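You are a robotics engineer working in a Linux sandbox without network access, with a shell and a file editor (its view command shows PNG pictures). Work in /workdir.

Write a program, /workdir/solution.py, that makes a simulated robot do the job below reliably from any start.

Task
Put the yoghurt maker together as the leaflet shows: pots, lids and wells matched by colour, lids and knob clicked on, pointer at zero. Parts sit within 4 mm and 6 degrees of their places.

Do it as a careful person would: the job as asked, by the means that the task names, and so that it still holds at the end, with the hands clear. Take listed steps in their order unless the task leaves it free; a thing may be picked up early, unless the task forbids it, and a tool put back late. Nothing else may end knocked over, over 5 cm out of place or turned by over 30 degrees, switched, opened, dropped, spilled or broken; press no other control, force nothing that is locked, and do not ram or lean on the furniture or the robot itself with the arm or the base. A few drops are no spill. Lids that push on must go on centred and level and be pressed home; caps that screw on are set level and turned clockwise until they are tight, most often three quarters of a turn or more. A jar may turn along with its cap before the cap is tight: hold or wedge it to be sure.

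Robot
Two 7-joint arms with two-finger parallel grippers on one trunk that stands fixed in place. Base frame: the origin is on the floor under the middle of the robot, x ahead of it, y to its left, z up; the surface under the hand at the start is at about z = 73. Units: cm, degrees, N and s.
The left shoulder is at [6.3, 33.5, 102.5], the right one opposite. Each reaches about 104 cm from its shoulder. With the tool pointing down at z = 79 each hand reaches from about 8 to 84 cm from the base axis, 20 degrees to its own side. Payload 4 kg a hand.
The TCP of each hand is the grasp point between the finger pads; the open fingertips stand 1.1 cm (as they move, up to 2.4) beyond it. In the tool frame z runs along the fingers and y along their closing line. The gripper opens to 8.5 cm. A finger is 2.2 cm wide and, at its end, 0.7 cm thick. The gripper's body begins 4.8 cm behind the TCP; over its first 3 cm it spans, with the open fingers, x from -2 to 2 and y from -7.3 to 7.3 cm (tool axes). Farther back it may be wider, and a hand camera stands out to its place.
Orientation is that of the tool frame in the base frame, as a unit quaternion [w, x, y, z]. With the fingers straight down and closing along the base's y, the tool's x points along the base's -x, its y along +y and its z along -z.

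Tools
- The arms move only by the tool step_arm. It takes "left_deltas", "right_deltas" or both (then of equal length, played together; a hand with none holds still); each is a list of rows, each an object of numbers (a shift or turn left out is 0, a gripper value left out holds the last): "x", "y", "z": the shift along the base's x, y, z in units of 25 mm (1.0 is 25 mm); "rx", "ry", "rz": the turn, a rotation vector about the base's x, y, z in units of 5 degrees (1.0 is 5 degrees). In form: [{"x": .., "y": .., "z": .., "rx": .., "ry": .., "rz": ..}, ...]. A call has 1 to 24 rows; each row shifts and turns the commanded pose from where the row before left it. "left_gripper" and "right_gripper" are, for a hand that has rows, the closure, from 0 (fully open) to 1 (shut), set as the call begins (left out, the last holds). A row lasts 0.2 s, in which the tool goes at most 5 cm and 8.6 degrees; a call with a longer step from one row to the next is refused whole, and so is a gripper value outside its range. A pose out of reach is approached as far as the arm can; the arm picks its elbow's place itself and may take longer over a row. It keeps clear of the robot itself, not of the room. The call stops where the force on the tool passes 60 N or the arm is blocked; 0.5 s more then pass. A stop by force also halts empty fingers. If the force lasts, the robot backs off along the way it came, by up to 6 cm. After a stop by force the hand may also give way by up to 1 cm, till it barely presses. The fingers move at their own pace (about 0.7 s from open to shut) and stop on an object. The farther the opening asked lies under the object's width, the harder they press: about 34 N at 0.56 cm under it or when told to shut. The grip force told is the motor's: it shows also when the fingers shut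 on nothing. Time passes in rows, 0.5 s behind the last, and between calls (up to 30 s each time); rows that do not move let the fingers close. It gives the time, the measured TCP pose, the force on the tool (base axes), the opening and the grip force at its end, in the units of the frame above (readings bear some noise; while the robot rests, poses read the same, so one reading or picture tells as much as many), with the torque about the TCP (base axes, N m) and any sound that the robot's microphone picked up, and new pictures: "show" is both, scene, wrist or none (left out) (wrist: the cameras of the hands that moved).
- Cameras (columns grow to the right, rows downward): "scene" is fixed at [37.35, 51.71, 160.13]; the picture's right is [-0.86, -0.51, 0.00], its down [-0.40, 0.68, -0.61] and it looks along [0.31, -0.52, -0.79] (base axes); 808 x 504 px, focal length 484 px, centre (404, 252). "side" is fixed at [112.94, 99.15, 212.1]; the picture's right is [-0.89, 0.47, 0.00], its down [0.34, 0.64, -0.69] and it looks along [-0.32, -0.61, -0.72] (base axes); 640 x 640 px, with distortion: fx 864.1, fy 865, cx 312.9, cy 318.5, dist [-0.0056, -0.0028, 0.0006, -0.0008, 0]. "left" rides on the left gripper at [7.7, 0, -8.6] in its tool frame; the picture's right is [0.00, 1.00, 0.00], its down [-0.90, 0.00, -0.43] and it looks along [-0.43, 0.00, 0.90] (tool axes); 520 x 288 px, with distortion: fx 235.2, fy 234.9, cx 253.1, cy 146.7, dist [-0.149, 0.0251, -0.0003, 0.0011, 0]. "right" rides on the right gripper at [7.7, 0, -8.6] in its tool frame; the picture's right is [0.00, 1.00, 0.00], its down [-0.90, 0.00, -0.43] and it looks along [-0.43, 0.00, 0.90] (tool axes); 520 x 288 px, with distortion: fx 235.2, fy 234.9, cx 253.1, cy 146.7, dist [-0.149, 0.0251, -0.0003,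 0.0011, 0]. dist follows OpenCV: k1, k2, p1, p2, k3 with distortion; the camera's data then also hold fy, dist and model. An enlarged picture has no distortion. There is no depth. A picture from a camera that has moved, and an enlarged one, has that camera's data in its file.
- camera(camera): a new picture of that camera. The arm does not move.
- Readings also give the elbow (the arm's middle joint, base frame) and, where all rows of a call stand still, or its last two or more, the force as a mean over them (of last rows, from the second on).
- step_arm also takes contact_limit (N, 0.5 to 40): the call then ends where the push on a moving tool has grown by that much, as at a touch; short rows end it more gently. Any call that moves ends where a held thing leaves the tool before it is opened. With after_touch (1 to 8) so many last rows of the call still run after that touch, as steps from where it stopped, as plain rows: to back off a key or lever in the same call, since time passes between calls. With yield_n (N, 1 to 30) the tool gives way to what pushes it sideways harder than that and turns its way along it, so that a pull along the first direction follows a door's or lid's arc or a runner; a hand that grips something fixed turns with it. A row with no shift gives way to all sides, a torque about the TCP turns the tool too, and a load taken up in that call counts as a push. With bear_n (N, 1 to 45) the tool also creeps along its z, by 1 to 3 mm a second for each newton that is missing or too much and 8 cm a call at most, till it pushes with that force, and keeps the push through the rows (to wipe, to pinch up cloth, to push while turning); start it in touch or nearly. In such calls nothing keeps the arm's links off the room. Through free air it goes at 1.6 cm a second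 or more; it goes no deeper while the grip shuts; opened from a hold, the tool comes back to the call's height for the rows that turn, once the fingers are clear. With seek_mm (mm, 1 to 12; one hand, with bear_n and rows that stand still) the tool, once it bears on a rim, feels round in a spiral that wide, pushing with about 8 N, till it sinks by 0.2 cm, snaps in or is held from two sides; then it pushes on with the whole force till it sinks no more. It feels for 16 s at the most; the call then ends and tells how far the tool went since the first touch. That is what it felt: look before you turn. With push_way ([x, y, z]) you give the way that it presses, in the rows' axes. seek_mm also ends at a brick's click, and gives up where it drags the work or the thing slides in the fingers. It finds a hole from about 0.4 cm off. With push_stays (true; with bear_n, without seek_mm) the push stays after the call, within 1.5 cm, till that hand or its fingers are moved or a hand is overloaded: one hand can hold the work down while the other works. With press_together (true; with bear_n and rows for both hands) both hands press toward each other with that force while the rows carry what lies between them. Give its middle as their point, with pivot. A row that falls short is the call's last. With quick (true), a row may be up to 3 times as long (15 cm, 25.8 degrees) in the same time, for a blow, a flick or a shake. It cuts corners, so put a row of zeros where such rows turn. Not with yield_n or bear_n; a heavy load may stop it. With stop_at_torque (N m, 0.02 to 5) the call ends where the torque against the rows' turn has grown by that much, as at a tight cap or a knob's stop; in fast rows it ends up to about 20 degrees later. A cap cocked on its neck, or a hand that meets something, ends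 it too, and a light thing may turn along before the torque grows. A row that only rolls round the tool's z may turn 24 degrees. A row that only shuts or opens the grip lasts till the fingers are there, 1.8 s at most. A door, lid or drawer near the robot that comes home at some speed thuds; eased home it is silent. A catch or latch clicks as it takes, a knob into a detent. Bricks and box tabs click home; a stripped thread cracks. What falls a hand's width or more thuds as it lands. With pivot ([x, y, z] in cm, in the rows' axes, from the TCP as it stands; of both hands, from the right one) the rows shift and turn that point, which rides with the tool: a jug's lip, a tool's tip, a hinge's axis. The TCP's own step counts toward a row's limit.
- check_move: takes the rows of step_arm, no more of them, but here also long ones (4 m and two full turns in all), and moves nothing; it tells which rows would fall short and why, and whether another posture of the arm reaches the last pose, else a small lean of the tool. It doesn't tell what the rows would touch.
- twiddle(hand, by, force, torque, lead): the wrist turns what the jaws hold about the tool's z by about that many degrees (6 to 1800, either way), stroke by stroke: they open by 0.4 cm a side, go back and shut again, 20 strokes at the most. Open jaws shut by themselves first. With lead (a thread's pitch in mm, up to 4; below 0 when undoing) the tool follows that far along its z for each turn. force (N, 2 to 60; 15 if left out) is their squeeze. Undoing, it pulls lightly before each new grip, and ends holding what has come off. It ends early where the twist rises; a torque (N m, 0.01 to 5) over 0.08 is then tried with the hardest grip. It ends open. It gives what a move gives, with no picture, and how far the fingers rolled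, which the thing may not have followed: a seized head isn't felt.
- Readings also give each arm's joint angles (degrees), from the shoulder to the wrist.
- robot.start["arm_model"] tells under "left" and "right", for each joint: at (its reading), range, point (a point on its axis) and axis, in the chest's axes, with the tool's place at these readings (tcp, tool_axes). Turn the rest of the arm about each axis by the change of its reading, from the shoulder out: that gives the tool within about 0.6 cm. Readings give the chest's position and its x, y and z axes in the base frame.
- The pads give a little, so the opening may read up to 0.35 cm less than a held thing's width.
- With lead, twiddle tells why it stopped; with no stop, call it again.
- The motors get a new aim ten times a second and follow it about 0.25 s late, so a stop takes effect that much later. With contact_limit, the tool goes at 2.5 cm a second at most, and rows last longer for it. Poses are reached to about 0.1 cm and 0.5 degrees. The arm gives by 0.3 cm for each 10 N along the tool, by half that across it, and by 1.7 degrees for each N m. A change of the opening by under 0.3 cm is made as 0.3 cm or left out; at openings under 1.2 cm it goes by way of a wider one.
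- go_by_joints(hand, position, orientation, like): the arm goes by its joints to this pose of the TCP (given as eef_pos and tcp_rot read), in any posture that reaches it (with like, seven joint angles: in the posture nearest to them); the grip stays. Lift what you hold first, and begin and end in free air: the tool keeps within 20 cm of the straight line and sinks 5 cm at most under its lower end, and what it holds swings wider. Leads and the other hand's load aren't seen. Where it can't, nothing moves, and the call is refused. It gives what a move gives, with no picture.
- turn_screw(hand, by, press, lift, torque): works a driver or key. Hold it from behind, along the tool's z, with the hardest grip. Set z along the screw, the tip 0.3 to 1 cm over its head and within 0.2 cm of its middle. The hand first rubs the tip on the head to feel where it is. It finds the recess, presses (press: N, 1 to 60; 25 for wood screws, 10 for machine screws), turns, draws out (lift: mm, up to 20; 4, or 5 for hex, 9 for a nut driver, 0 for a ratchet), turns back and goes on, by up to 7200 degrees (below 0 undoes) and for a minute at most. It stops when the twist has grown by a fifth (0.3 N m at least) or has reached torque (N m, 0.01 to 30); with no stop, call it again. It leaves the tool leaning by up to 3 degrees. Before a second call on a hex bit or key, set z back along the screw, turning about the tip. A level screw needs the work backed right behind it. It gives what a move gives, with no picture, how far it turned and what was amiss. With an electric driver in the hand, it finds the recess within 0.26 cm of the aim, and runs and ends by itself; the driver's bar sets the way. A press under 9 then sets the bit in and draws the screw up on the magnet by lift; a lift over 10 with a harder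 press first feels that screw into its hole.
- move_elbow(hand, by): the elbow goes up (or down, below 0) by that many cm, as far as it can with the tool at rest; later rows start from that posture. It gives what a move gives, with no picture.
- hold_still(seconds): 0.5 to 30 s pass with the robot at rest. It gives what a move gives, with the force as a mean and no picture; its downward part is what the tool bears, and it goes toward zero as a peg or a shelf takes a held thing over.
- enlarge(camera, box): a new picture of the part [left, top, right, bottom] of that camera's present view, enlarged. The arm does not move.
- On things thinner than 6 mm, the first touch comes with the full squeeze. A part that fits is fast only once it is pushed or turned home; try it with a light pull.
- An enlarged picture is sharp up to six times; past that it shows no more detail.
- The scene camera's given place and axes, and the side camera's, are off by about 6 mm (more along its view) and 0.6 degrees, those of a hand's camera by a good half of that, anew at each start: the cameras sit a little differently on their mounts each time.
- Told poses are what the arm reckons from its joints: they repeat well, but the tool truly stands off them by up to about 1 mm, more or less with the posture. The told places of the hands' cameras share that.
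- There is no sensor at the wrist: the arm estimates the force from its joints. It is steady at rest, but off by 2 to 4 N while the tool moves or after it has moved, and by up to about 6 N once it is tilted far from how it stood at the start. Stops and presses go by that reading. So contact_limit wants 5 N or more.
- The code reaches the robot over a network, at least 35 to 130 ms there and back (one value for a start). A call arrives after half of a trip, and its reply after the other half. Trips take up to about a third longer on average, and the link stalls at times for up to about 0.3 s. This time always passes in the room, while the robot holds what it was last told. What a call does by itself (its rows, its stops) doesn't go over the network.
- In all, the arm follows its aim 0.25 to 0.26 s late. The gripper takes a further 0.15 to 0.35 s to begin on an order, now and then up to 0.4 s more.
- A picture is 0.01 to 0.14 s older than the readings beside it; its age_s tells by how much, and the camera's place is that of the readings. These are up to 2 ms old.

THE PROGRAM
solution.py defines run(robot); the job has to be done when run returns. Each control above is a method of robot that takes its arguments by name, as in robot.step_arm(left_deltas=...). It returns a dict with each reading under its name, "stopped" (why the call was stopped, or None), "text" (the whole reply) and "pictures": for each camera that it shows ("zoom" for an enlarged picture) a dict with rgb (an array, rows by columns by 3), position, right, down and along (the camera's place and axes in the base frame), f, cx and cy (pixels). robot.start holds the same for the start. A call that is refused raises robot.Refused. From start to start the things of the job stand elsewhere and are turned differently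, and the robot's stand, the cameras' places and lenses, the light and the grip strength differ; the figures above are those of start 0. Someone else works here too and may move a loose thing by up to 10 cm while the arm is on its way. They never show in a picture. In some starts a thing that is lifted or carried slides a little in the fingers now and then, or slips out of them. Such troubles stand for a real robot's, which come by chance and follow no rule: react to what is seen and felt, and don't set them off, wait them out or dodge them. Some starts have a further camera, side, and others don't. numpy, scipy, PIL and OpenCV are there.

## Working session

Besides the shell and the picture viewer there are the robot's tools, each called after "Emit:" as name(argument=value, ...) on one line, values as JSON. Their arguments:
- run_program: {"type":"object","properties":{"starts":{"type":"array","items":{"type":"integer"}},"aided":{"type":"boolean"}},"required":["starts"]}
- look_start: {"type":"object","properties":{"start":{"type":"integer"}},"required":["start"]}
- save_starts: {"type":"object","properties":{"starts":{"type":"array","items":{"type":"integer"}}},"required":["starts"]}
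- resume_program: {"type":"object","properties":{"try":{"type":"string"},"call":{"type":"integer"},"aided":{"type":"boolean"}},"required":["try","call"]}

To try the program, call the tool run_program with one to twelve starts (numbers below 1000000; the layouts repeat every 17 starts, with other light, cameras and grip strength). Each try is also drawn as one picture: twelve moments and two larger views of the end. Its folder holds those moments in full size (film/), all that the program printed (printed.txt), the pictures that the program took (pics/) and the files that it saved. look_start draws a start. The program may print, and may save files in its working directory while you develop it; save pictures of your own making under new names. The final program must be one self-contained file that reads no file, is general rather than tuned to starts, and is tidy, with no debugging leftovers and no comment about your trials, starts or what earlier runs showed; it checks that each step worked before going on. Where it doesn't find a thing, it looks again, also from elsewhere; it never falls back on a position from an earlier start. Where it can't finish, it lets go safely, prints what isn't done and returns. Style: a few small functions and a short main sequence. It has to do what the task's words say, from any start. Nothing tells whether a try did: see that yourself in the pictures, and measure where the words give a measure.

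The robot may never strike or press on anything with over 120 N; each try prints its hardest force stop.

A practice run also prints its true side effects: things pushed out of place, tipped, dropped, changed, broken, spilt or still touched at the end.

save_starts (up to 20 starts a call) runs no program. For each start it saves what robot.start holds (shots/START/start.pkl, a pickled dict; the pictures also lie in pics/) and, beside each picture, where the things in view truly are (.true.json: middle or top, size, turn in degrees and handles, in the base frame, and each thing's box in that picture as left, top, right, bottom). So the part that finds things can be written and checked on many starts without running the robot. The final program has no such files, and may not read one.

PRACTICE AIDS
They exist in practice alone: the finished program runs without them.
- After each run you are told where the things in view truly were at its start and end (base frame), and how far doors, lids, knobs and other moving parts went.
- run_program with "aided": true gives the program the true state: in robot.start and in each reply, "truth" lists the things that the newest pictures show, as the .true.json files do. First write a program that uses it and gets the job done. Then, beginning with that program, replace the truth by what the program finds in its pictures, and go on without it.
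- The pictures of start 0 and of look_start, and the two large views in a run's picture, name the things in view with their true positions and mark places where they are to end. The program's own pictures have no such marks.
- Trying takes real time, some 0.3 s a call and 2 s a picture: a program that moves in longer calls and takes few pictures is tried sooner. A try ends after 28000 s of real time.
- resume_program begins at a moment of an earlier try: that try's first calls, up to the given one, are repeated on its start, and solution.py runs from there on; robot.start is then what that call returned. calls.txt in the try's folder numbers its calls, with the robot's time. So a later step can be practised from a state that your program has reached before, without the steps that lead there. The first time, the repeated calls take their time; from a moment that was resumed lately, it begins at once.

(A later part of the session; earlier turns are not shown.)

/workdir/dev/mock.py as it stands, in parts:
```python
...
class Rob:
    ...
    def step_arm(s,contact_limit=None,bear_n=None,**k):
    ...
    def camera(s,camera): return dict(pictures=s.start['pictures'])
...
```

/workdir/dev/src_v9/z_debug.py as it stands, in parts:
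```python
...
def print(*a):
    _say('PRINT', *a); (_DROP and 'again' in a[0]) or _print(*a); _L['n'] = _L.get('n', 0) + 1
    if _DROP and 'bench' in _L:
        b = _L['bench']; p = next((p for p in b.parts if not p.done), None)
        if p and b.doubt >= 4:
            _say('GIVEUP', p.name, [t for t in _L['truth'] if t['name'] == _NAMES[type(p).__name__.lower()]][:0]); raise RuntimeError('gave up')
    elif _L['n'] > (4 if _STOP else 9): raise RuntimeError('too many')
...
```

Emit:
run_program(starts=[162,163,164,165,166,167,168,169,170,171,172,173])

```text
start 162: the program ran to its end; ended at 895 s after 625 calls; force stops 0; side effects: none; picture: runs/047_start162/film.png
truly, at the start (base frame, cm): yoghurt pot middle [71.4, -40.6, 76.4], turned -44.0 degrees; yoghurt pot middle [51.5, -46.5, 77.9], turned -90.0 degrees; yoghurt pot middle [69.2, -23.1, 76.4], turned 25.0 degrees; yoghurt pot middle [51.5, -29.5, 77.9], turned -90.0 degrees; yoghurt pot middle [51.5, -38.0, 77.9], turned -90.0 degrees; yoghurt pot middle [60.5, -46.5, 77.9], turned -90.0 degrees; clear cover middle [42.6, 28.3, 79.7], turned -92.0 degrees; pot lid middle [44.4, 9.7, 75.2], turned -90.0 degrees; pot lid middle [41.5, -29.5, 75.2], turned -90.0 degrees; pot lid middle [41.5, -38.0, 75.2], turned -90.0 degrees; pot lid middle [53.3, 9.7, 75.2], turned -90.0 degrees; pot lid middle [62.2, 9.7, 75.2], turned -90.0 degrees; pot lid middle [41.5, -46.5, 75.2], turned -90.0 degrees; timer knob middle [35.9, 5.4, 75.4], turned -15.0 degrees; yoghurt maker base middle [51.1, -9.5, 76.7], turned -90.0 degrees; yoghurt maker board middle [50.0, -9.5, 73.7], turned -90.0 degrees
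truly, at the end (base frame, cm): yoghurt pot middle [57.5, -1.5, 80.5], turned 16.0 degrees; yoghurt pot middle [57.5, -9.5, 80.5], turned 15.0 degrees; yoghurt pot middle [57.4, -17.5, 80.5], turned -36.0 degrees; yoghurt pot middle [49.7, -1.5, 80.5], turned -45.0 degrees; yoghurt pot middle [49.6, -9.6, 80.5], turned 0.0 degrees; yoghurt pot middle [49.6, -17.6, 80.5], turned -59.0 degrees; clear cover middle [53.5, -9.5, 82.3], turned -89.0 degrees; pot lid middle [57.5, -1.5, 83.5], turned -119.0 degrees; pot lid middle [57.5, -9.5, 83.5], turned -43.0 degrees; pot lid middle [57.4, -17.5, 83.5], turned 3.0 degrees; pot lid middle [49.7, -1.5, 83.5], turned -119.0 degrees; pot lid middle [49.6, -9.6, 83.5], turned -90.0 degrees; pot lid middle [49.6, -17.6, 83.5], turned -30.0 degrees; timer knob middle [41.9, -17.0, 78.1], turned -91.0 degrees; yoghurt maker base middle [51.1, -9.5, 76.7], turned -90.0 degrees; yoghurt maker board middle [50.0, -9.5, 73.7], turned -90.0 degrees
The yoghurt maker is put together.

start 163: the program ran to its end; ended at 905 s after 624 calls; force stops 0; side effects: none; picture: runs/047_start163/film.png
truly, at the start (base frame, cm): yoghurt pot middle [79.8, -20.5, 77.9], turned 28.0 degrees; yoghurt pot middle [66.5, -26.5, 77.9], turned -90.0 degrees; yoghurt pot middle [77.6, -7.4, 77.9], turned 105.0 degrees; yoghurt pot middle [66.5, -9.5, 77.9], turned -90.0 degrees; yoghurt pot middle [68.0, -18.3, 77.9], turned -72.0 degrees; yoghurt pot middle [75.2, -31.3, 77.9], turned 16.0 degrees; clear cover middle [67.1, 53.1, 79.7], turned 139.0 degrees; pot lid middle [56.1, 31.8, 75.2], turned 17.0 degrees; pot lid middle [56.5, -9.5, 75.2], turned -90.0 degrees; pot lid middle [56.5, -18.0, 75.2], turned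 -90.0 degrees; pot lid middle [68.1, 31.8, 75.2], turned 66.0 degrees; pot lid middle [78.0, 32.6, 75.2], turned 103.0 degrees; pot lid middle [54.8, -33.3, 74.9], turned 167.0 degrees; timer knob middle [50.3, 22.1, 75.4], turned -24.0 degrees; yoghurt maker base middle [66.1, 10.5, 76.7], turned -90.0 degrees; yoghurt maker board middle [65.0, 10.5, 73.7], turned -90.0 degrees
truly, at the end (base frame, cm): yoghurt pot middle [72.4, 18.4, 80.5], turned 117.0 degrees; yoghurt pot middle [72.3, 10.5, 80.5], turned 15.0 degrees; yoghurt pot middle [72.4, 2.4, 80.5], turned 105.0 degrees; yoghurt pot middle [64.6, 18.5, 80.5], turned -105.0 degrees; yoghurt pot middle [64.6, 10.5, 80.5], turned -73.0 degrees; yoghurt pot middle [64.7, 2.5, 80.5], turned 46.0 degrees; clear cover middle [68.5, 10.5, 82.3], turned 90.0 degrees; pot lid middle [72.4, 18.4, 83.5], turned 31.0 degrees; pot lid middle [72.3, 10.5, 83.5], turned -91.0 degrees; pot lid middle [72.4, 2.4, 83.5], turned -89.0 degrees; pot lid middle [64.6, 18.5, 83.5], turned -9.0 degrees; pot lid middle [64.6, 10.5, 83.5], turned 59.0 degrees; pot lid middle [64.7, 2.5, 83.5], turned -61.0 degrees; timer knob middle [56.9, 3.0, 78.1], turned -89.0 degrees
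The yoghurt maker is put together.

start 164: the program ran to its end; ended at 1039 s after 679 calls; force stops 0; side effects: none; picture: runs/047_start164/film.png
truly, at the start (base frame, cm): yoghurt pot middle [64.8, -28.9, 77.9], turned 60.0 degrees; yoghurt pot middle [48.8, -49.5, 75.7], turned 176.0 degrees; yoghurt pot middle [60.3, -18.4, 77.9], turned -91.0 degrees; yoghurt pot middle [53.3, -18.9, 77.9], turned -94.0 degrees; yoghurt pot middle [52.6, -28.7, 77.9], turned 39.0 degrees; yoghurt pot middle [60.5, -36.5, 77.9], turned -90.0 degrees; clear cover middle [44.2, 38.6, 79.7], turned 86.0 degrees; pot lid middle [40.7, 21.1, 75.2], turned -180.0 degrees; pot lid middle [44.8, -19.6, 75.2], turned 94.0 degrees; pot lid middle [41.5, -28.0, 75.2], turned -90.0 degrees; pot lid middle [53.3, 19.7, 75.2], turned -90.0 degrees; pot lid middle [62.2, 19.7, 75.2], turned -90.0 degrees; pot lid middle [38.5, -42.4, 75.2], turned 61.0 degrees; timer knob middle [35.8, 14.3, 75.4], turned 100.0 degrees; yoghurt maker base middle [51.1, 0.5, 76.7], turned -90.0 degrees; yoghurt maker board middle [50.0, 0.5, 73.7], turned -90.0 degrees
truly, at the end (base frame, cm): yoghurt pot middle [57.4, 8.5, 80.5], turned 89.0 degrees; yoghurt pot middle [57.5, 0.6, 80.5], turned 179.0 degrees; yoghurt pot middle [57.5, -7.5, 80.5], turned -61.0 degrees; yoghurt pot middle [49.7, 8.5, 80.5], turned -69.0 degrees; yoghurt pot middle [49.6, 0.5, 80.5], turned 54.0 degrees; yoghurt pot middle [49.6, -7.5, 80.5], turned -74.0 degrees; clear cover middle [53.6, 0.5, 82.3], turned 90.0 degrees; pot lid middle [57.4, 8.5, 83.5], turned 179.0 degrees; pot lid middle [57.5, 0.6, 83.5], turned 124.0 degrees; pot lid middle [57.5, -7.5, 83.5], turned -42.0 degrees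; pot lid middle [49.7, 8.5, 83.5], turned -92.0 degrees; pot lid middle [49.6, 0.5, 83.5], turned -75.0 degrees; pot lid middle [49.6, -7.5, 83.5], turned 106.0 degrees; timer knob middle [41.9, -7.0, 78.1], turned -90.0 degrees
The yoghurt maker is put together.

start 165: the program ran to its end; ended at 896 s after 628 calls; force stops 0; side effects: none; picture: runs/047_start165/film.png
truly, at the start (base frame, cm): yoghurt pot middle [81.8, -33.0, 76.4], turned 147.0 degrees; yoghurt pot middle [61.5, -41.5, 77.9], turned -90.0 degrees; yoghurt pot middle [79.2, -22.4, 76.4], turned -68.0 degrees; yoghurt pot middle [61.5, -24.5, 77.9], turned -90.0 degrees; yoghurt pot middle [61.5, -33.0, 77.9], turned -90.0 degrees; yoghurt pot middle [74.3, -41.6, 77.9], turned -46.0 degrees; clear cover middle [60.2, 39.4, 79.6], turned -41.0 degrees; pot lid middle [46.9, 16.5, 75.2], turned 101.0 degrees; pot lid middle [51.5, -24.5, 75.2], turned -90.0 degrees; pot lid middle [51.5, -33.0, 75.2], turned -90.0 degrees; pot lid middle [63.3, 14.7, 75.2], turned -90.0 degrees; pot lid middle [72.2, 14.7, 75.2], turned -90.0 degrees; pot lid middle [51.5, -41.5, 75.2], turned -90.0 degrees; timer knob middle [44.4, -0.2, 75.4], turned 52.0 degrees; yoghurt maker base middle [61.1, -4.5, 76.7], turned -90.0 degrees; yoghurt maker board middle [60.0, -4.5, 73.7], turned -90.0 degrees
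truly, at the end (base frame, cm): yoghurt pot middle [67.4, 3.6, 80.5], turned -153.0 degrees; yoghurt pot middle [67.5, -4.4, 80.5], turned 1.0 degrees; yoghurt pot middle [67.5, -12.5, 80.5], turned -23.0 degrees; yoghurt pot middle [59.7, 3.5, 80.5], turned -74.0 degrees; yoghurt pot middle [59.7, -4.5, 80.5], turned -90.0 degrees; yoghurt pot middle [59.6, -12.4, 80.5], turned -31.0 degrees; clear cover middle [63.6, -4.6, 82.3], turned -90.0 degrees; pot lid middle [67.4, 3.6, 83.5], turned 87.0 degrees; pot lid middle [67.5, -4.4, 83.5], turned 14.0 degrees; pot lid middle [67.5, -12.5, 83.5], turned -91.0 degrees; pot lid middle [59.7, 3.5, 83.5], turned -88.0 degrees; pot lid middle [59.7, -4.5, 83.5], turned -92.0 degrees; pot lid middle [59.6, -12.4, 83.5], turned -27.0 degrees; timer knob middle [51.9, -12.0, 78.1], turned -89.0 degrees
The yoghurt maker is put together.

start 166: the program ran to its end; ended at 1016 s after 660 calls; force stops 0; side effects: none; picture: runs/047_start166/film.png
truly, at the start (base frame, cm): yoghurt pot middle [70.9, -19.1, 77.9], turned 122.0 degrees; yoghurt pot middle [56.5, -31.5, 77.9], turned -90.0 degrees; yoghurt pot middle [74.7, -8.6, 77.0], turned 73.0 degrees; yoghurt pot middle [56.5, -14.5, 77.9], turned -90.0 degrees; yoghurt pot middle [56.7, -21.8, 77.9], turned -18.0 degrees; yoghurt pot middle [65.9, -34.3, 77.9], turned 117.0 degrees; clear cover middle [59.9, 38.5, 79.7], turned -179.0 degrees; pot lid middle [49.4, 24.7, 75.2], turned -90.0 degrees; pot lid middle [46.5, -14.5, 75.2], turned -90.0 degrees; pot lid middle [46.5, -23.0, 75.2], turned -90.0 degrees; pot lid middle [58.3, 24.7, 75.2], turned -90.0 degrees; pot lid middle [67.2, 24.7, 75.2], turned -90.0 degrees; pot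 lid middle [46.5, -31.5, 75.2], turned -90.0 degrees; timer knob middle [36.6, 15.6, 74.5], turned -91.0 degrees; yoghurt maker base middle [56.1, 5.5, 76.7], turned -90.0 degrees; yoghurt maker board middle [55.0, 5.5, 73.7], turned -90.0 degrees
truly, at the end (base frame, cm): yoghurt pot middle [62.5, 13.4, 80.5], turned -163.0 degrees; yoghurt pot middle [62.5, 5.4, 80.5], turned 15.0 degrees; yoghurt pot middle [62.4, -2.5, 80.5], turned 53.0 degrees; yoghurt pot middle [54.7, 13.5, 80.5], turned -90.0 degrees; yoghurt pot middle [54.6, 5.5, 80.5], turned -33.0 degrees; yoghurt pot middle [54.6, -2.5, 80.5], turned 147.0 degrees; clear cover middle [58.4, 5.4, 82.3], turned 90.0 degrees; pot lid middle [62.5, 13.4, 83.5], turned -62.0 degrees; pot lid middle [62.5, 5.4, 83.5], turned 1.0 degrees; pot lid middle [62.4, -2.5, 83.5], turned -88.0 degrees; pot lid middle [54.7, 13.5, 83.5], turned 146.0 degrees; pot lid middle [54.6, 5.5, 83.5], turned -61.0 degrees; pot lid middle [54.6, -2.5, 83.5], turned -45.0 degrees; timer knob middle [46.9, -2.0, 78.1], turned -88.0 degrees
The yoghurt maker is put together.

start 167: the program ran to its end; ended at 982 s after 671 calls; force stops 0; side effects: none; picture: runs/047_start167/film.png
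truly, at the start (base frame, cm): yoghurt pot middle [74.9, -21.8, 77.9], turned -168.0 degrees; yoghurt pot middle [66.5, -31.7, 77.9], turned 98.0 degrees; yoghurt pot middle [73.9, -12.8, 77.9], turned -122.0 degrees; yoghurt pot middle [61.5, -14.5, 77.9], turned -90.0 degrees; yoghurt pot middle [61.5, -23.0, 77.9], turned -90.0 degrees; yoghurt pot middle [75.8, -31.2, 77.9], turned 69.0 degrees; clear cover middle [62.0, 47.2, 79.7], turned 138.0 degrees; pot lid middle [54.4, 24.7, 75.2], turned -90.0 degrees; pot lid middle [47.0, -12.1, 75.2], turned 177.0 degrees; pot lid middle [53.2, -23.2, 75.2], turned 136.0 degrees; pot lid middle [64.2, 23.8, 75.2], turned -19.0 degrees; pot lid middle [72.2, 24.7, 75.2], turned -90.0 degrees; pot lid middle [53.1, -32.7, 75.2], turned 44.0 degrees; timer knob middle [42.1, 14.2, 74.5], turned 86.0 degrees; yoghurt maker base middle [61.1, 5.5, 76.7], turned -90.0 degrees; yoghurt maker board middle [60.0, 5.5, 73.7], turned -90.0 degrees
truly, at the end (base frame, cm): yoghurt pot middle [67.5, 13.6, 80.5], turned -91.0 degrees; yoghurt pot middle [67.5, 5.6, 80.5], turned 158.0 degrees; yoghurt pot middle [67.4, -2.4, 80.5], turned -137.0 degrees; yoghurt pot middle [59.6, 13.6, 80.5], turned -74.0 degrees; yoghurt pot middle [59.6, 5.6, 80.5], turned -89.0 degrees; yoghurt pot middle [59.7, -2.4, 80.5], turned 99.0 degrees; clear cover middle [63.6, 5.6, 82.3], turned 90.0 degrees; pot lid middle [67.5, 13.6, 83.5], turned -91.0 degrees; pot lid middle [67.5, 5.6, 83.5], turned -152.0 degrees; pot lid middle [67.4, -2.4, 83.5], turned -136.0 degrees; pot lid middle [59.6, 13.6, 83.5], turned -124.0 degrees; pot lid middle [59.6, 5.6, 83.5], turned -87.0 degrees; pot lid middle [59.7, -2.4, 83.5], turned 87.0 degrees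; timer knob middle [51.9, -2.0, 78.1], turned -90.0 degrees
The yoghurt maker is put together.

start 168: the program ran to its end; ended at 1071 s after 725 calls; force stops 0; side effects: none; picture: runs/047_start168/film.png
truly, at the start (base frame, cm): yoghurt pot middle [73.2, -19.1, 75.7], turned 89.0 degrees; yoghurt pot middle [51.5, -29.8, 77.9], turned 19.0 degrees; yoghurt pot middle [65.2, -8.5, 77.9], turned 62.0 degrees; yoghurt pot middle [51.5, -9.5, 77.9], turned -90.0 degrees; yoghurt pot middle [51.5, -18.0, 77.9], turned -90.0 degrees; yoghurt pot middle [65.3, -26.5, 77.9], turned 179.0 degrees; clear cover middle [49.7, 51.8, 79.7], turned -5.0 degrees; pot lid middle [44.4, 29.7, 75.2], turned -90.0 degrees; pot lid middle [41.5, -9.5, 75.2], turned -90.0 degrees; pot lid middle [39.0, -20.1, 75.2], turned -107.0 degrees; pot lid middle [53.3, 29.7, 75.2], turned -90.0 degrees; pot lid middle [57.6, 37.6, 75.2], turned -179.0 degrees; pot lid middle [41.6, -29.9, 75.2], turned 14.0 degrees; timer knob middle [34.6, 29.7, 75.4], turned -61.0 degrees; yoghurt maker base middle [51.1, 10.5, 76.7], turned -90.0 degrees; yoghurt maker board middle [50.0, 10.5, 73.7], turned -90.0 degrees
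truly, at the end (base frame, cm): yoghurt pot middle [57.4, 18.5, 80.5], turned 90.0 degrees; yoghurt pot middle [57.4, 10.5, 80.5], turned 138.0 degrees; yoghurt pot middle [57.4, 2.4, 80.5], turned 62.0 degrees; yoghurt pot middle [49.6, 18.5, 80.5], turned -62.0 degrees; yoghurt pot middle [49.6, 10.5, 80.5], turned -90.0 degrees; yoghurt pot middle [49.7, 2.5, 80.5], turned -151.0 degrees; clear cover middle [53.5, 10.7, 82.3], turned -90.0 degrees; pot lid middle [57.4, 18.5, 83.5], turned -93.0 degrees; pot lid middle [57.4, 10.5, 83.5], turned -102.0 degrees; pot lid middle [57.4, 2.4, 83.5], turned 149.0 degrees; pot lid middle [49.6, 18.5, 83.5], turned 164.0 degrees; pot lid middle [49.6, 10.5, 83.5], turned 63.0 degrees; pot lid middle [49.7, 2.5, 83.5], turned 31.0 degrees; timer knob middle [41.9, 3.0, 78.1], turned -90.0 degrees; yoghurt maker base middle [51.1, 10.5, 76.7], turned -90.0 degrees; yoghurt maker board middle [50.0, 10.5, 73.7], turned -90.0 degrees
blue pot: it has moved; looking again
The yoghurt maker is put together.

start 169: the program ran to its end; ended at 968 s after 669 calls; force stops 0; side effects: none; picture: runs/047_start169/film.png
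truly, at the start (base frame, cm): yoghurt pot middle [69.8, -27.7, 77.0], turned -127.0 degrees; yoghurt pot middle [51.5, -31.5, 77.9], turned -90.0 degrees; yoghurt pot middle [60.9, -18.1, 77.9], turned 140.0 degrees; yoghurt pot middle [51.5, -14.5, 77.9], turned -90.0 degrees; yoghurt pot middle [51.5, -23.0, 77.9], turned -90.0 degrees; yoghurt pot middle [61.7, -37.4, 77.9], turned 15.0 degrees; clear cover middle [50.1, 47.2, 79.7], turned 38.0 degrees; pot lid middle [44.8, 27.0, 75.2], turned 99.0 degrees; pot lid middle [41.5, -14.5, 75.2], turned -90.0 degrees; pot lid middle [41.5, -23.0, 75.2], turned -90.0 degrees; pot lid middle [53.3, 24.7, 75.2], turned -90.0 degrees; pot lid middle [63.9, 26.8, 75.2], turned -125.0 degrees; pot lid middle [42.5, -36.7, 75.2], turned -160.0 degrees; timer knob middle [34.6, 21.9, 75.4], turned 85.0 degrees; yoghurt maker base middle [51.1, 5.5, 76.7], turned -90.0 degrees; yoghurt maker board middle [50.0, 5.5, 73.7], turned -90.0 degrees
truly, at the end (base frame, cm): yoghurt pot middle [57.5, 13.5, 80.5], turned -67.0 degrees; yoghurt pot middle [57.4, 5.5, 80.5], turned -75.0 degrees; yoghurt pot middle [57.4, -2.5, 80.5], turned 155.0 degrees; yoghurt pot middle [49.6, 13.5, 80.5], turned -75.0 degrees; yoghurt pot middle [49.6, 5.5, 80.5], turned -90.0 degrees; yoghurt pot middle [49.7, -2.5, 80.5], turned 44.0 degrees; clear cover middle [53.5, 5.4, 82.3], turned -90.0 degrees; pot lid middle [57.5, 13.5, 83.5], turned 80.0 degrees; pot lid middle [57.4, 5.5, 83.5], turned -74.0 degrees; pot lid middle [57.4, -2.5, 83.5], turned -30.0 degrees; pot lid middle [49.6, 13.5, 83.5], turned -92.0 degrees; pot lid middle [49.6, 5.5, 83.5], turned -124.0 degrees; pot lid middle [49.7, -2.5, 83.5], turned -132.0 degrees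; timer knob middle [41.9, -2.0, 78.1], turned -90.0 degrees
orange lid: it is not where it was; looking again
The yoghurt maker is put together.

start 170: the program ran to its end; ended at 1044 s after 690 calls; force stops 0; side effects: none; picture: runs/047_start170/film.png
truly, at the start (base frame, cm): yoghurt pot middle [78.6, -34.9, 77.9], turned 106.0 degrees; yoghurt pot middle [67.9, -59.3, 75.7], turned -180.0 degrees; yoghurt pot middle [86.8, -31.1, 76.4], turned 29.0 degrees; yoghurt pot middle [66.5, -29.5, 77.9], turned -90.0 degrees; yoghurt pot middle [68.7, -38.1, 77.9], turned 146.0 degrees; yoghurt pot middle [80.9, -46.6, 77.9], turned -173.0 degrees; clear cover middle [61.7, 26.8, 79.7], turned -180.0 degrees; pot lid middle [59.4, 9.7, 75.2], turned -90.0 degrees; pot lid middle [58.0, -27.8, 75.2], turned -99.0 degrees; pot lid middle [58.2, -38.7, 75.2], turned -69.0 degrees; pot lid middle [68.3, 9.7, 75.2], turned -90.0 degrees; pot lid middle [77.2, 9.7, 75.2], turned -90.0 degrees; pot lid middle [55.4, -51.4, 75.2], turned -167.0 degrees; timer knob middle [48.8, -6.1, 75.4], turned -111.0 degrees; yoghurt maker base middle [66.1, -9.5, 76.7], turned -90.0 degrees; yoghurt maker board middle [65.0, -9.5, 73.7], turned -90.0 degrees
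truly, at the end (base frame, cm): yoghurt pot middle [72.5, -1.5, 80.5], turned 165.0 degrees; yoghurt pot middle [72.4, -9.5, 80.5], turned 171.0 degrees; yoghurt pot middle [72.5, -17.5, 80.5], turned 89.0 degrees; yoghurt pot middle [64.7, -1.5, 80.5], turned -45.0 degrees; yoghurt pot middle [64.6, -9.5, 80.5], turned -139.0 degrees; yoghurt pot middle [64.6, -17.5, 80.5], turned 172.0 degrees; clear cover middle [68.5, -9.6, 82.3], turned 90.0 degrees; pot lid middle [72.5, -1.5, 83.5], turned -105.0 degrees; pot lid middle [72.4, -9.5, 83.5], turned 6.0 degrees; pot lid middle [72.5, -17.5, 83.5], turned -81.0 degrees; pot lid middle [64.7, -1.5, 83.5], turned -90.0 degrees; pot lid middle [64.6, -9.5, 83.5], turned -105.0 degrees; pot lid middle [64.6, -17.5, 83.5], turned -103.0 degrees; timer knob middle [56.9, -17.0, 78.1], turned -88.0 degrees
The yoghurt maker is put together.

start 171: the program ran to its end; ended at 939 s after 625 calls; force stops 0; side effects: none; picture: runs/047_start171/film.png
truly, at the start (base frame, cm): yoghurt pot middle [75.3, -18.0, 76.4], turned -150.0 degrees; yoghurt pot middle [61.8, -35.1, 77.9], turned -84.0 degrees; yoghurt pot middle [66.8, -12.6, 77.9], turned 108.0 degrees; yoghurt pot middle [56.5, -14.5, 77.9], turned -90.0 degrees; yoghurt pot middle [56.5, -23.0, 77.9], turned -90.0 degrees; yoghurt pot middle [70.8, -33.1, 77.9], turned -135.0 degrees; clear cover middle [51.1, 44.9, 79.7], turned -80.0 degrees; pot lid middle [50.1, 23.9, 75.2], turned 77.0 degrees; pot lid middle [46.5, -14.5, 75.2], turned -90.0 degrees; pot lid middle [46.5, -23.0, 75.2], turned -90.0 degrees; pot lid middle [58.3, 24.7, 75.2], turned -90.0 degrees; pot lid middle [66.9, 32.3, 75.2], turned -92.0 degrees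; pot lid middle [50.8, -35.6, 75.2], turned 64.0 degrees; timer knob middle [43.8, 22.1, 75.4], turned 178.0 degrees; yoghurt maker base middle [56.1, 5.5, 76.7], turned -90.0 degrees; yoghurt maker board middle [55.0, 5.5, 73.7], turned -90.0 degrees
truly, at the end (base frame, cm): yoghurt pot middle [62.3, 13.5, 80.5], turned -91.0 degrees; yoghurt pot middle [62.4, 5.4, 80.5], turned -9.0 degrees; yoghurt pot middle [62.5, -2.4, 80.5], turned 93.0 degrees; yoghurt pot middle [54.6, 13.4, 80.5], turned -89.0 degrees; yoghurt pot middle [54.5, 5.5, 80.5], turned -88.0 degrees; yoghurt pot middle [54.6, -2.5, 80.5], turned -105.0 degrees; clear cover middle [58.3, 5.4, 82.3], turned -90.0 degrees; pot lid middle [62.3, 13.5, 83.5], turned -28.0 degrees; pot lid middle [62.4, 5.4, 83.5], turned 13.0 degrees; pot lid middle [62.5, -2.4, 83.5], turned -74.0 degrees; pot lid middle [54.6, 13.4, 83.5], turned 163.0 degrees; pot lid middle [54.5, 5.5, 83.5], turned -134.0 degrees; pot lid middle [54.6, -2.5, 83.5], turned 111.0 degrees; timer knob middle [46.9, -2.0, 78.1], turned -90.0 degrees
The yoghurt maker is put together.

start 172: the program ran to its end; ended at 976 s after 657 calls; force stops 0; side effects: none; picture: runs/047_start172/film.png
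truly, at the start (base frame, cm): yoghurt pot middle [62.7, -38.6, 77.9], turned -123.0 degrees; yoghurt pot middle [50.2, -51.4, 77.9], turned 33.0 degrees; yoghurt pot middle [60.5, -29.5, 77.9], turned -90.0 degrees; yoghurt pot middle [51.5, -29.5, 77.9], turned -90.0 degrees; yoghurt pot middle [51.5, -38.0, 77.9], turned -90.0 degrees; yoghurt pot middle [64.2, -46.8, 77.9], turned -98.0 degrees; clear cover middle [45.4, 26.4, 79.7], turned 15.0 degrees; pot lid middle [44.4, 9.7, 75.2], turned -90.0 degrees; pot lid middle [43.8, -29.1, 75.2], turned 2.0 degrees; pot lid middle [41.5, -38.0, 75.2], turned -90.0 degrees; pot lid middle [53.3, 9.7, 75.2], turned -90.0 degrees; pot lid middle [62.2, 9.7, 75.2], turned -90.0 degrees; pot lid middle [41.5, -46.5, 75.2], turned -90.0 degrees; timer knob middle [35.3, -5.0, 75.4], turned -8.0 degrees; yoghurt maker base middle [51.1, -9.5, 76.7], turned -90.0 degrees; yoghurt maker board middle [50.0, -9.5, 73.7], turned -90.0 degrees
truly, at the end (base frame, cm): yoghurt pot middle [57.4, -1.6, 80.5], turned -6.0 degrees; yoghurt pot middle [57.3, -9.5, 80.5], turned 108.0 degrees; yoghurt pot middle [57.4, -17.6, 80.5], turned -45.0 degrees; yoghurt pot middle [49.6, -1.5, 80.5], turned -45.0 degrees; yoghurt pot middle [49.6, -9.5, 80.5], turned 0.0 degrees; yoghurt pot middle [49.6, -17.5, 80.5], turned -69.0 degrees; clear cover middle [53.6, -9.6, 82.3], turned -90.0 degrees; pot lid middle [57.4, -1.6, 83.5], turned -123.0 degrees; pot lid middle [57.4, -9.6, 83.7], turned 94.0 degrees; pot lid middle [57.4, -17.6, 83.5], turned 0.0 degrees; pot lid middle [49.6, -1.5, 83.5], turned -105.0 degrees; pot lid middle [49.6, -9.5, 83.5], turned -90.0 degrees; pot lid middle [49.6, -17.5, 83.5], turned -28.0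 degrees; timer knob middle [41.9, -17.0, 78.1], turned -90.0 degrees; yoghurt maker base middle [51.1, -9.5, 76.7], turned -90.0 degrees; yoghurt maker board middle [50.0, -9.5, 73.7], turned -90.0 degrees
red pot: it slipped out of the fingers; looking again
The yoghurt maker is put together.

start 173: the program ran to its end; ended at 948 s after 658 calls; force stops 0; side effects: none; picture: runs/047_start173/film.png
truly, at the start (base frame, cm): yoghurt pot middle [60.5, -23.0, 77.9], turned -90.0 degrees; yoghurt pot middle [50.6, -35.6, 77.9], turned 93.0 degrees; yoghurt pot middle [60.5, -14.5, 77.9], turned -90.0 degrees; yoghurt pot middle [51.5, -14.5, 77.9], turned -90.0 degrees; yoghurt pot middle [51.5, -23.0, 77.9], turned -90.0 degrees; yoghurt pot middle [60.7, -34.8, 77.9], turned -143.0 degrees; clear cover middle [54.3, 48.3, 79.7], turned 106.0 degrees; pot lid middle [44.4, 24.7, 75.2], turned -90.0 degrees; pot lid middle [39.5, -13.7, 75.2], turned 50.0 degrees; pot lid middle [36.9, -23.8, 75.2], turned 33.0 degrees; pot lid middle [53.3, 24.7, 75.2], turned -90.0 degrees; pot lid middle [62.2, 24.7, 75.2], turned -90.0 degrees; pot lid middle [39.1, -33.4, 75.2], turned -46.0 degrees; timer knob middle [34.5, 10.4, 75.4], turned -87.0 degrees; yoghurt maker base middle [51.1, 5.5, 76.7], turned -90.0 degrees; yoghurt maker board middle [50.0, 5.5, 73.7], turned -90.0 degrees
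truly, at the end (base frame, cm): yoghurt pot middle [57.4, 13.5, 80.5], turned -60.0 degrees; yoghurt pot middle [57.4, 5.6, 80.5], turned 88.0 degrees; yoghurt pot middle [57.4, -2.4, 80.5], turned -105.0 degrees; yoghurt pot middle [49.6, 13.5, 80.5], turned -75.0 degrees; yoghurt pot middle [49.6, 5.5, 80.5], turned -90.0 degrees; yoghurt pot middle [49.7, -2.4, 80.5], turned -113.0 degrees; clear cover middle [53.5, 5.5, 82.3], turned 90.0 degrees; pot lid middle [57.4, 13.5, 83.5], turned -92.0 degrees; pot lid middle [57.4, 5.6, 83.5], turned 66.0 degrees; pot lid middle [57.4, -2.4, 83.5], turned 124.0 degrees; pot lid middle [49.6, 13.5, 83.5], turned -96.0 degrees; pot lid middle [49.6, 5.5, 83.5], turned 180.0 degrees; pot lid middle [49.7, -2.4, 83.5], turned -2.0 degrees; timer knob middle [41.9, -2.0, 78.1], turned -91.0 degrees
yellow pot: it has moved; looking again
The yoghurt maker is put together.
```

View /workdir/runs/047_start172/film.png

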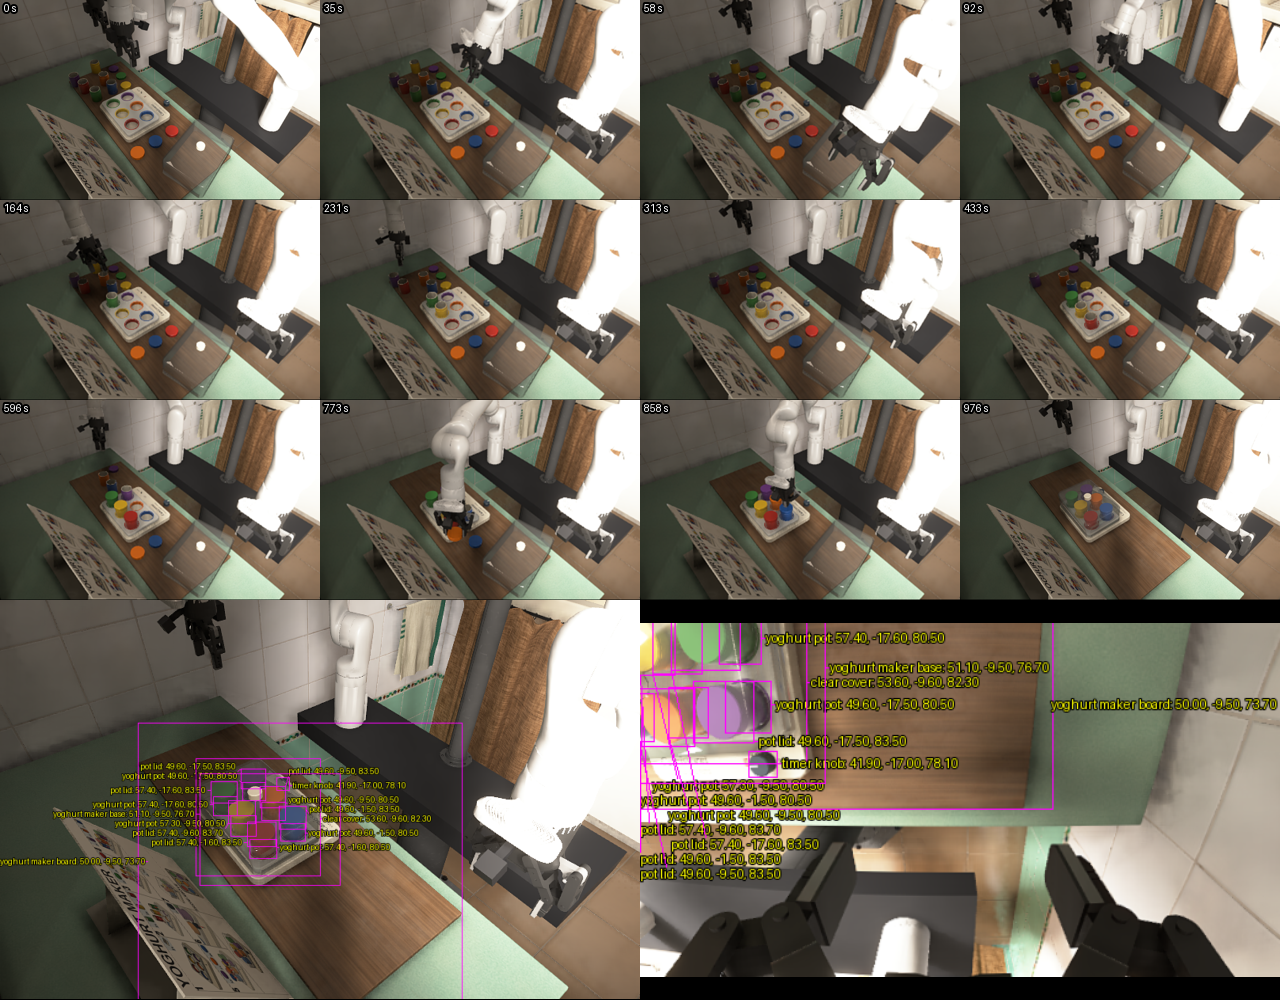

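```bash
cd /workdir && ls runs/047_start172 && sed -n 1,15p runs/047_start172/calls.txt && grep -c . runs/047_start172/calls.txt && ls runs/047_start172/film && md5sum solution.py
```

```text
calls.txt
film
film.png
pics
printed.txt
solution.py
1 1.4 s step_arm
2 2.9 s step_arm
3 4.2 s step_arm
4 5.7 s step_arm
5 7.1 s step_arm
6 8.3 s step_arm
7 9.8 s move_elbow
8 10.6 s step_arm
9 12.0 s step_arm
10 14.0 s move_elbow
11 15.4 s step_arm
12 16.8 s step_arm
13 18.2 s step_arm
14 19.6 s step_arm
15 20.8 s step_arm
657
00_0s.png
01_35s.png
02_58s.png
03_92s.png
04_164s.png
05_231s.png
06_313s.png
07_433s.png
08_596s.png
09_773s.png
10_858s.png
11_976s.png
9cf23af70dae2acf74650549161144a2  solution.py
```

```bash
cd /workdir && cp solution.py dev/solution_final.py && ls dev | head -80 && awk '$2>=430 && $2<=600' runs/047_start172/calls.txt | awk '{printf "%s:%s:%s  ", $1,$2,$4} END{print ""}' && cat dev/build.sh
```

```text
base.py
build.sh
clk.py
collect.py
covseat.py
covset.py
covtest.py
covtest2.py
covtest3.py
covtest4.py
cross.py
data.py
exp_lib.py
fk.py
geo.py
insptest.py
kn.py
lastp.py
lastp2.py
lastv.py
lg.py
lg2.sh
lidface.py
lidset.py
lidz.py
lietest.py
lietest2.py
mock.py
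mont.py
mv.py
o1.py
off.py
per.py
pix.pkl
pix.py
plantest.py
plantest2.py
plantest3.py
rv.py
scores.py
solution_final.py
src_v1
src_v2
src_v3
src_v4
src_v5
src_v6
src_v7
src_v8
src_v9
survtest.py
survtest2.py
t1.py
t2.py
truth.pkl
viz.py
why.py
282:430.2:step_arm  283:431.0:step_arm  284:431.1:enlarge  285:433.0:step_arm  286:434.6:step_arm  287:434.7:enlarge  288:437.0:step_arm  289:438.4:step_arm  290:439.6:step_arm  291:443.9:step_arm  292:444.0:enlarge  293:446.5:step_arm  294:448.2:step_arm  295:450.0:step_arm  296:451.4:step_arm  297:453.6:step_arm  298:455.1:step_arm  299:456.3:step_arm  300:457.5:step_arm  301:460.8:step_arm  302:462.0:step_arm  303:464.0:step_arm  304:465.6:step_arm  305:467.0:step_arm  306:467.8:step_arm  307:469.1:step_arm  308:469.2:enlarge  309:470.6:step_arm  310:472.1:step_arm  311:472.2:enlarge  312:474.4:step_arm  313:475.9:step_arm  314:477.1:move_elbow  315:478.3:step_arm  316:479.4:move_elbow  317:479.5:enlarge  318:481.1:step_arm  319:482.5:step_arm  320:482.6:enlarge  321:486.2:step_arm  322:487.6:step_arm  323:488.4:step_arm  324:489.6:step_arm  325:493.9:step_arm  326:494.0:enlarge  327:496.6:step_arm  328:498.6:step_arm  329:500.4:step_arm  330:501.8:step_arm  331:502.8:step_arm  332:504.0:step_arm  333:505.0:step_arm  334:508.2:step_arm  335:509.4:step_arm  336:510.6:step_arm  337:512.3:step_arm  338:513.6:step_arm  339:514.8:step_arm  340:514.9:enlarge  341:516.5:step_arm  342:517.8:step_arm  343:519.2:move_elbow  344:519.3:enlarge  345:521.3:step_arm  346:522.3:step_arm  347:523.5:step_arm  348:523.6:enlarge  349:525.4:step_arm  350:527.4:step_arm  351:529.1:step_arm  352:530.1:step_arm  353:531.4:step_arm  354:532.9:step_arm  355:534.7:step_arm  356:534.8:enlarge  357:536.4:step_arm  358:537.5:step_arm  359:537.6:enlarge  360:539.7:step_arm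  361:541.0:move_elbow  362:543.2:step_arm  363:544.5:step_arm  364:545.8:move_elbow  365:545.9:enlarge  366:547.5:step_arm  367:548.9:step_arm  368:550.1:move_elbow  369:550.2:enlarge  370:553.5:step_arm  371:555.5:step_arm  372:557.5:step_arm  373:557.6:enlarge  374:561.3:step_arm  375:563.2:step_arm  376:565.1:step_arm  377:566.5:step_arm  378:567.9:step_arm  379:571.3:step_arm  380:572.3:step_arm  381:575.6:step_arm  382:576.9:step_arm  383:578.3:step_arm  384:580.1:step_arm  385:581.2:step_arm  386:582.6:step_arm  387:582.7:enlarge  388:584.5:step_arm  389:585.9:step_arm  390:587.0:move_elbow  391:587.1:enlarge  392:589.5:step_arm  393:591.0:step_arm  394:592.4:step_arm  395:592.5:enlarge  396:594.1:step_arm  397:595.6:step_arm  398:596.9:move_elbow  399:597.0:enlarge  
#!/bin/sh
# build.sh [final | drop P]
cd /workdir
if [ "$1" = final ]; then cat src/[a-y]_*.py > solution.py; else cat src/[a-z]_*.py > solution.py; fi
if [ "$1" = drop ]; then sed -i "s/^_DROP = 0/_DROP = $2/" solution.py; fi
if [ "$1" = stop ]; then sed -i "s/^_STOP = None/_STOP = '$2'/" solution.py; fi
python -c "import ast;ast.parse(open('solution.py').read())" && wc -l solution.py
```

```bash
cd /workdir && cat > dev/pull_test.py <<'EOF'
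import numpy as np
from scipy.spatial.transform import Rotation

def run(robot):
    state = robot.start
    hand = min(('left', 'right'), key=lambda h: np.linalg.norm(np.array(state[h + '_eef_pos']) - [57.4, -9.6, 90]))
    def show(tag):
        r = robot.camera(camera='scene')
        print(tag, [(t['name'], np.round(t.get('middle'), 2).tolist()) for t in r['truth']
                    if t.get('middle') is not None and np.hypot(t['middle'][0] - 57.4, t['middle'][1] + 9.6) < 2])
    def step(rows, **kw):
        nonlocal state
        state = robot.step_arm(**{hand + '_deltas': rows}, **kw)
        print('  ', np.round(state[hand + '_eef_pos'], 2), state[hand + '_grip_width'], state[hand + '_contact_force'],
              state['stopped'], [l for l in state['text'].splitlines() if l.startswith('heard')])
    def go(p, R, stride=3):
        now = Rotation.from_quat(np.roll(state[hand + '_tcp_rot'], -1))
        t = (R * now.inv()).as_rotvec(degrees=True); s = np.array(p) - state[hand + '_eef_pos']
        n = 1 + int(max(np.linalg.norm(s) / stride, np.linalg.norm(t) / 8))
        step([dict(zip(('x', 'y', 'z', 'rx', 'ry', 'rz'), np.r_[s / n / 2.5, t / n / 5].tolist()))] * n + [{}])
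    print(hand, state[hand + '_eef_pos'], state[hand + '_tcp_rot'])
    show('before')
    now = Rotation.from_quat(np.roll(state[hand + '_tcp_rot'], -1))
    options = [Rotation.from_euler('z', a, degrees=True) * Rotation.from_matrix(np.diag([1., -1, -1])) for a in (90, -90)]
    R = min(options, key=lambda R: (R * now.inv()).magnitude())
    go([57.4, -9.6, 93], R); go([57.4, -9.6, 93], R)
    step([{}], **{hand + '_gripper': .15})
    go([57.4, -9.6, 85.25], R, .6); go([57.4, -9.6, 85.25], R, .6)
    step([{}], **{hand + '_gripper': 1})
    show('gripped')
    go([57.4, -9.6, 87.25], R, .3)
    show('lifted 2 cm')
EOF
cp dev/pull_test.py solution.py
```

```text
(no output)
```

Emit:
resume_program(try="047_start172", call=311, aided=true)

```text
start 172: the program ran to its end; ended at 486 s after 10 calls; force stops 0; side effects: yog lid yellow is still touched; picture: runs/048_start172/film.png
truly, at the start (base frame, cm): yoghurt pot middle [62.7, -38.6, 77.9], turned -123.0 degrees; yoghurt pot middle [50.2, -51.4, 77.9], turned 33.0 degrees; yoghurt pot middle [60.5, -29.5, 77.9], turned -90.0 degrees; yoghurt pot middle [51.5, -29.5, 77.9], turned -90.0 degrees; yoghurt pot middle [51.5, -38.0, 77.9], turned -90.0 degrees; yoghurt pot middle [64.2, -46.8, 77.9], turned -98.0 degrees; clear cover middle [45.4, 26.4, 79.7], turned 15.0 degrees; pot lid middle [44.4, 9.7, 75.2], turned -90.0 degrees; pot lid middle [43.8, -29.1, 75.2], turned 2.0 degrees; pot lid middle [41.5, -38.0, 75.2], turned -90.0 degrees; pot lid middle [53.3, 9.7, 75.2], turned -90.0 degrees; pot lid middle [62.2, 9.7, 75.2], turned -90.0 degrees; pot lid middle [41.5, -46.5, 75.2], turned -90.0 degrees; timer knob middle [35.3, -5.0, 75.4], turned -8.0 degrees; yoghurt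 maker base middle [51.1, -9.5, 76.7], turned -90.0 degrees; yoghurt maker board middle [50.0, -9.5, 73.7], turned -90.0 degrees
truly, at the end (base frame, cm): yoghurt pot middle [57.4, -1.6, 80.5], turned -6.0 degrees; yoghurt pot middle [57.3, -9.6, 82.4], turned 108.0 degrees; yoghurt pot middle [57.4, -17.6, 80.5], turned -45.0 degrees; yoghurt pot middle [51.5, -29.5, 77.9], turned -90.0 degrees; yoghurt pot middle [51.5, -38.0, 77.9], turned -90.0 degrees; yoghurt pot middle [64.2, -46.8, 77.9], turned -98.0 degrees; clear cover middle [45.4, 26.4, 79.7], turned 15.0 degrees; pot lid middle [44.4, 9.7, 75.2], turned -90.0 degrees; pot lid middle [57.3, -9.7, 85.6], turned 94.0 degrees; pot lid middle [57.4, -17.6, 83.5], turned 0.0 degrees; pot lid middle [53.3, 9.7, 75.2], turned -90.0 degrees; pot lid middle [62.2, 9.7, 75.2], turned -90.0 degrees; pot lid middle [41.5, -46.5, 75.2], turned -90.0 degrees; timer knob middle [35.3, -5.0, 75.4], turned -8.0 degrees; yoghurt maker base middle [51.1, -9.5, 76.7], turned -90.0 degrees; yoghurt maker board middle [50.0, -9.5, 73.7], turned -90.0 degrees
right [48.89, -6.99, 96.93] [0.142, 0.934, 0.209, 0.251]
before []
   [57.4  -9.57 92.96] 8.47 [-0.6, -0.2, 0.4] None []
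   [57.41 -9.57 93.11] 8.47 [-1.1, 0.4, 0.4] None []
   [57.4  -9.58 93.  ] 7.28 [-1.2, 0.3, 0.5] None []
   [57.38 -9.61 85.26] 7.28 [-0.5, -1.4, 2.1] None []
   [57.45 -9.55 85.28] 7.28 [-0.9, -1.1, 1.5] None []
   [57.44 -9.55 85.3 ] 5.68 [-0.9, -1.4, 1.5] None []
gripped []
   [57.35 -9.61 87.21] 5.68 [-0.4, -1.3, -3.4] None []
lifted 2 cm []
```

```bash
cd /workdir && dev/build.sh final && md5sum solution.py
```

```text
1131 solution.py
9cf23af70dae2acf74650549161144a2  solution.py
```

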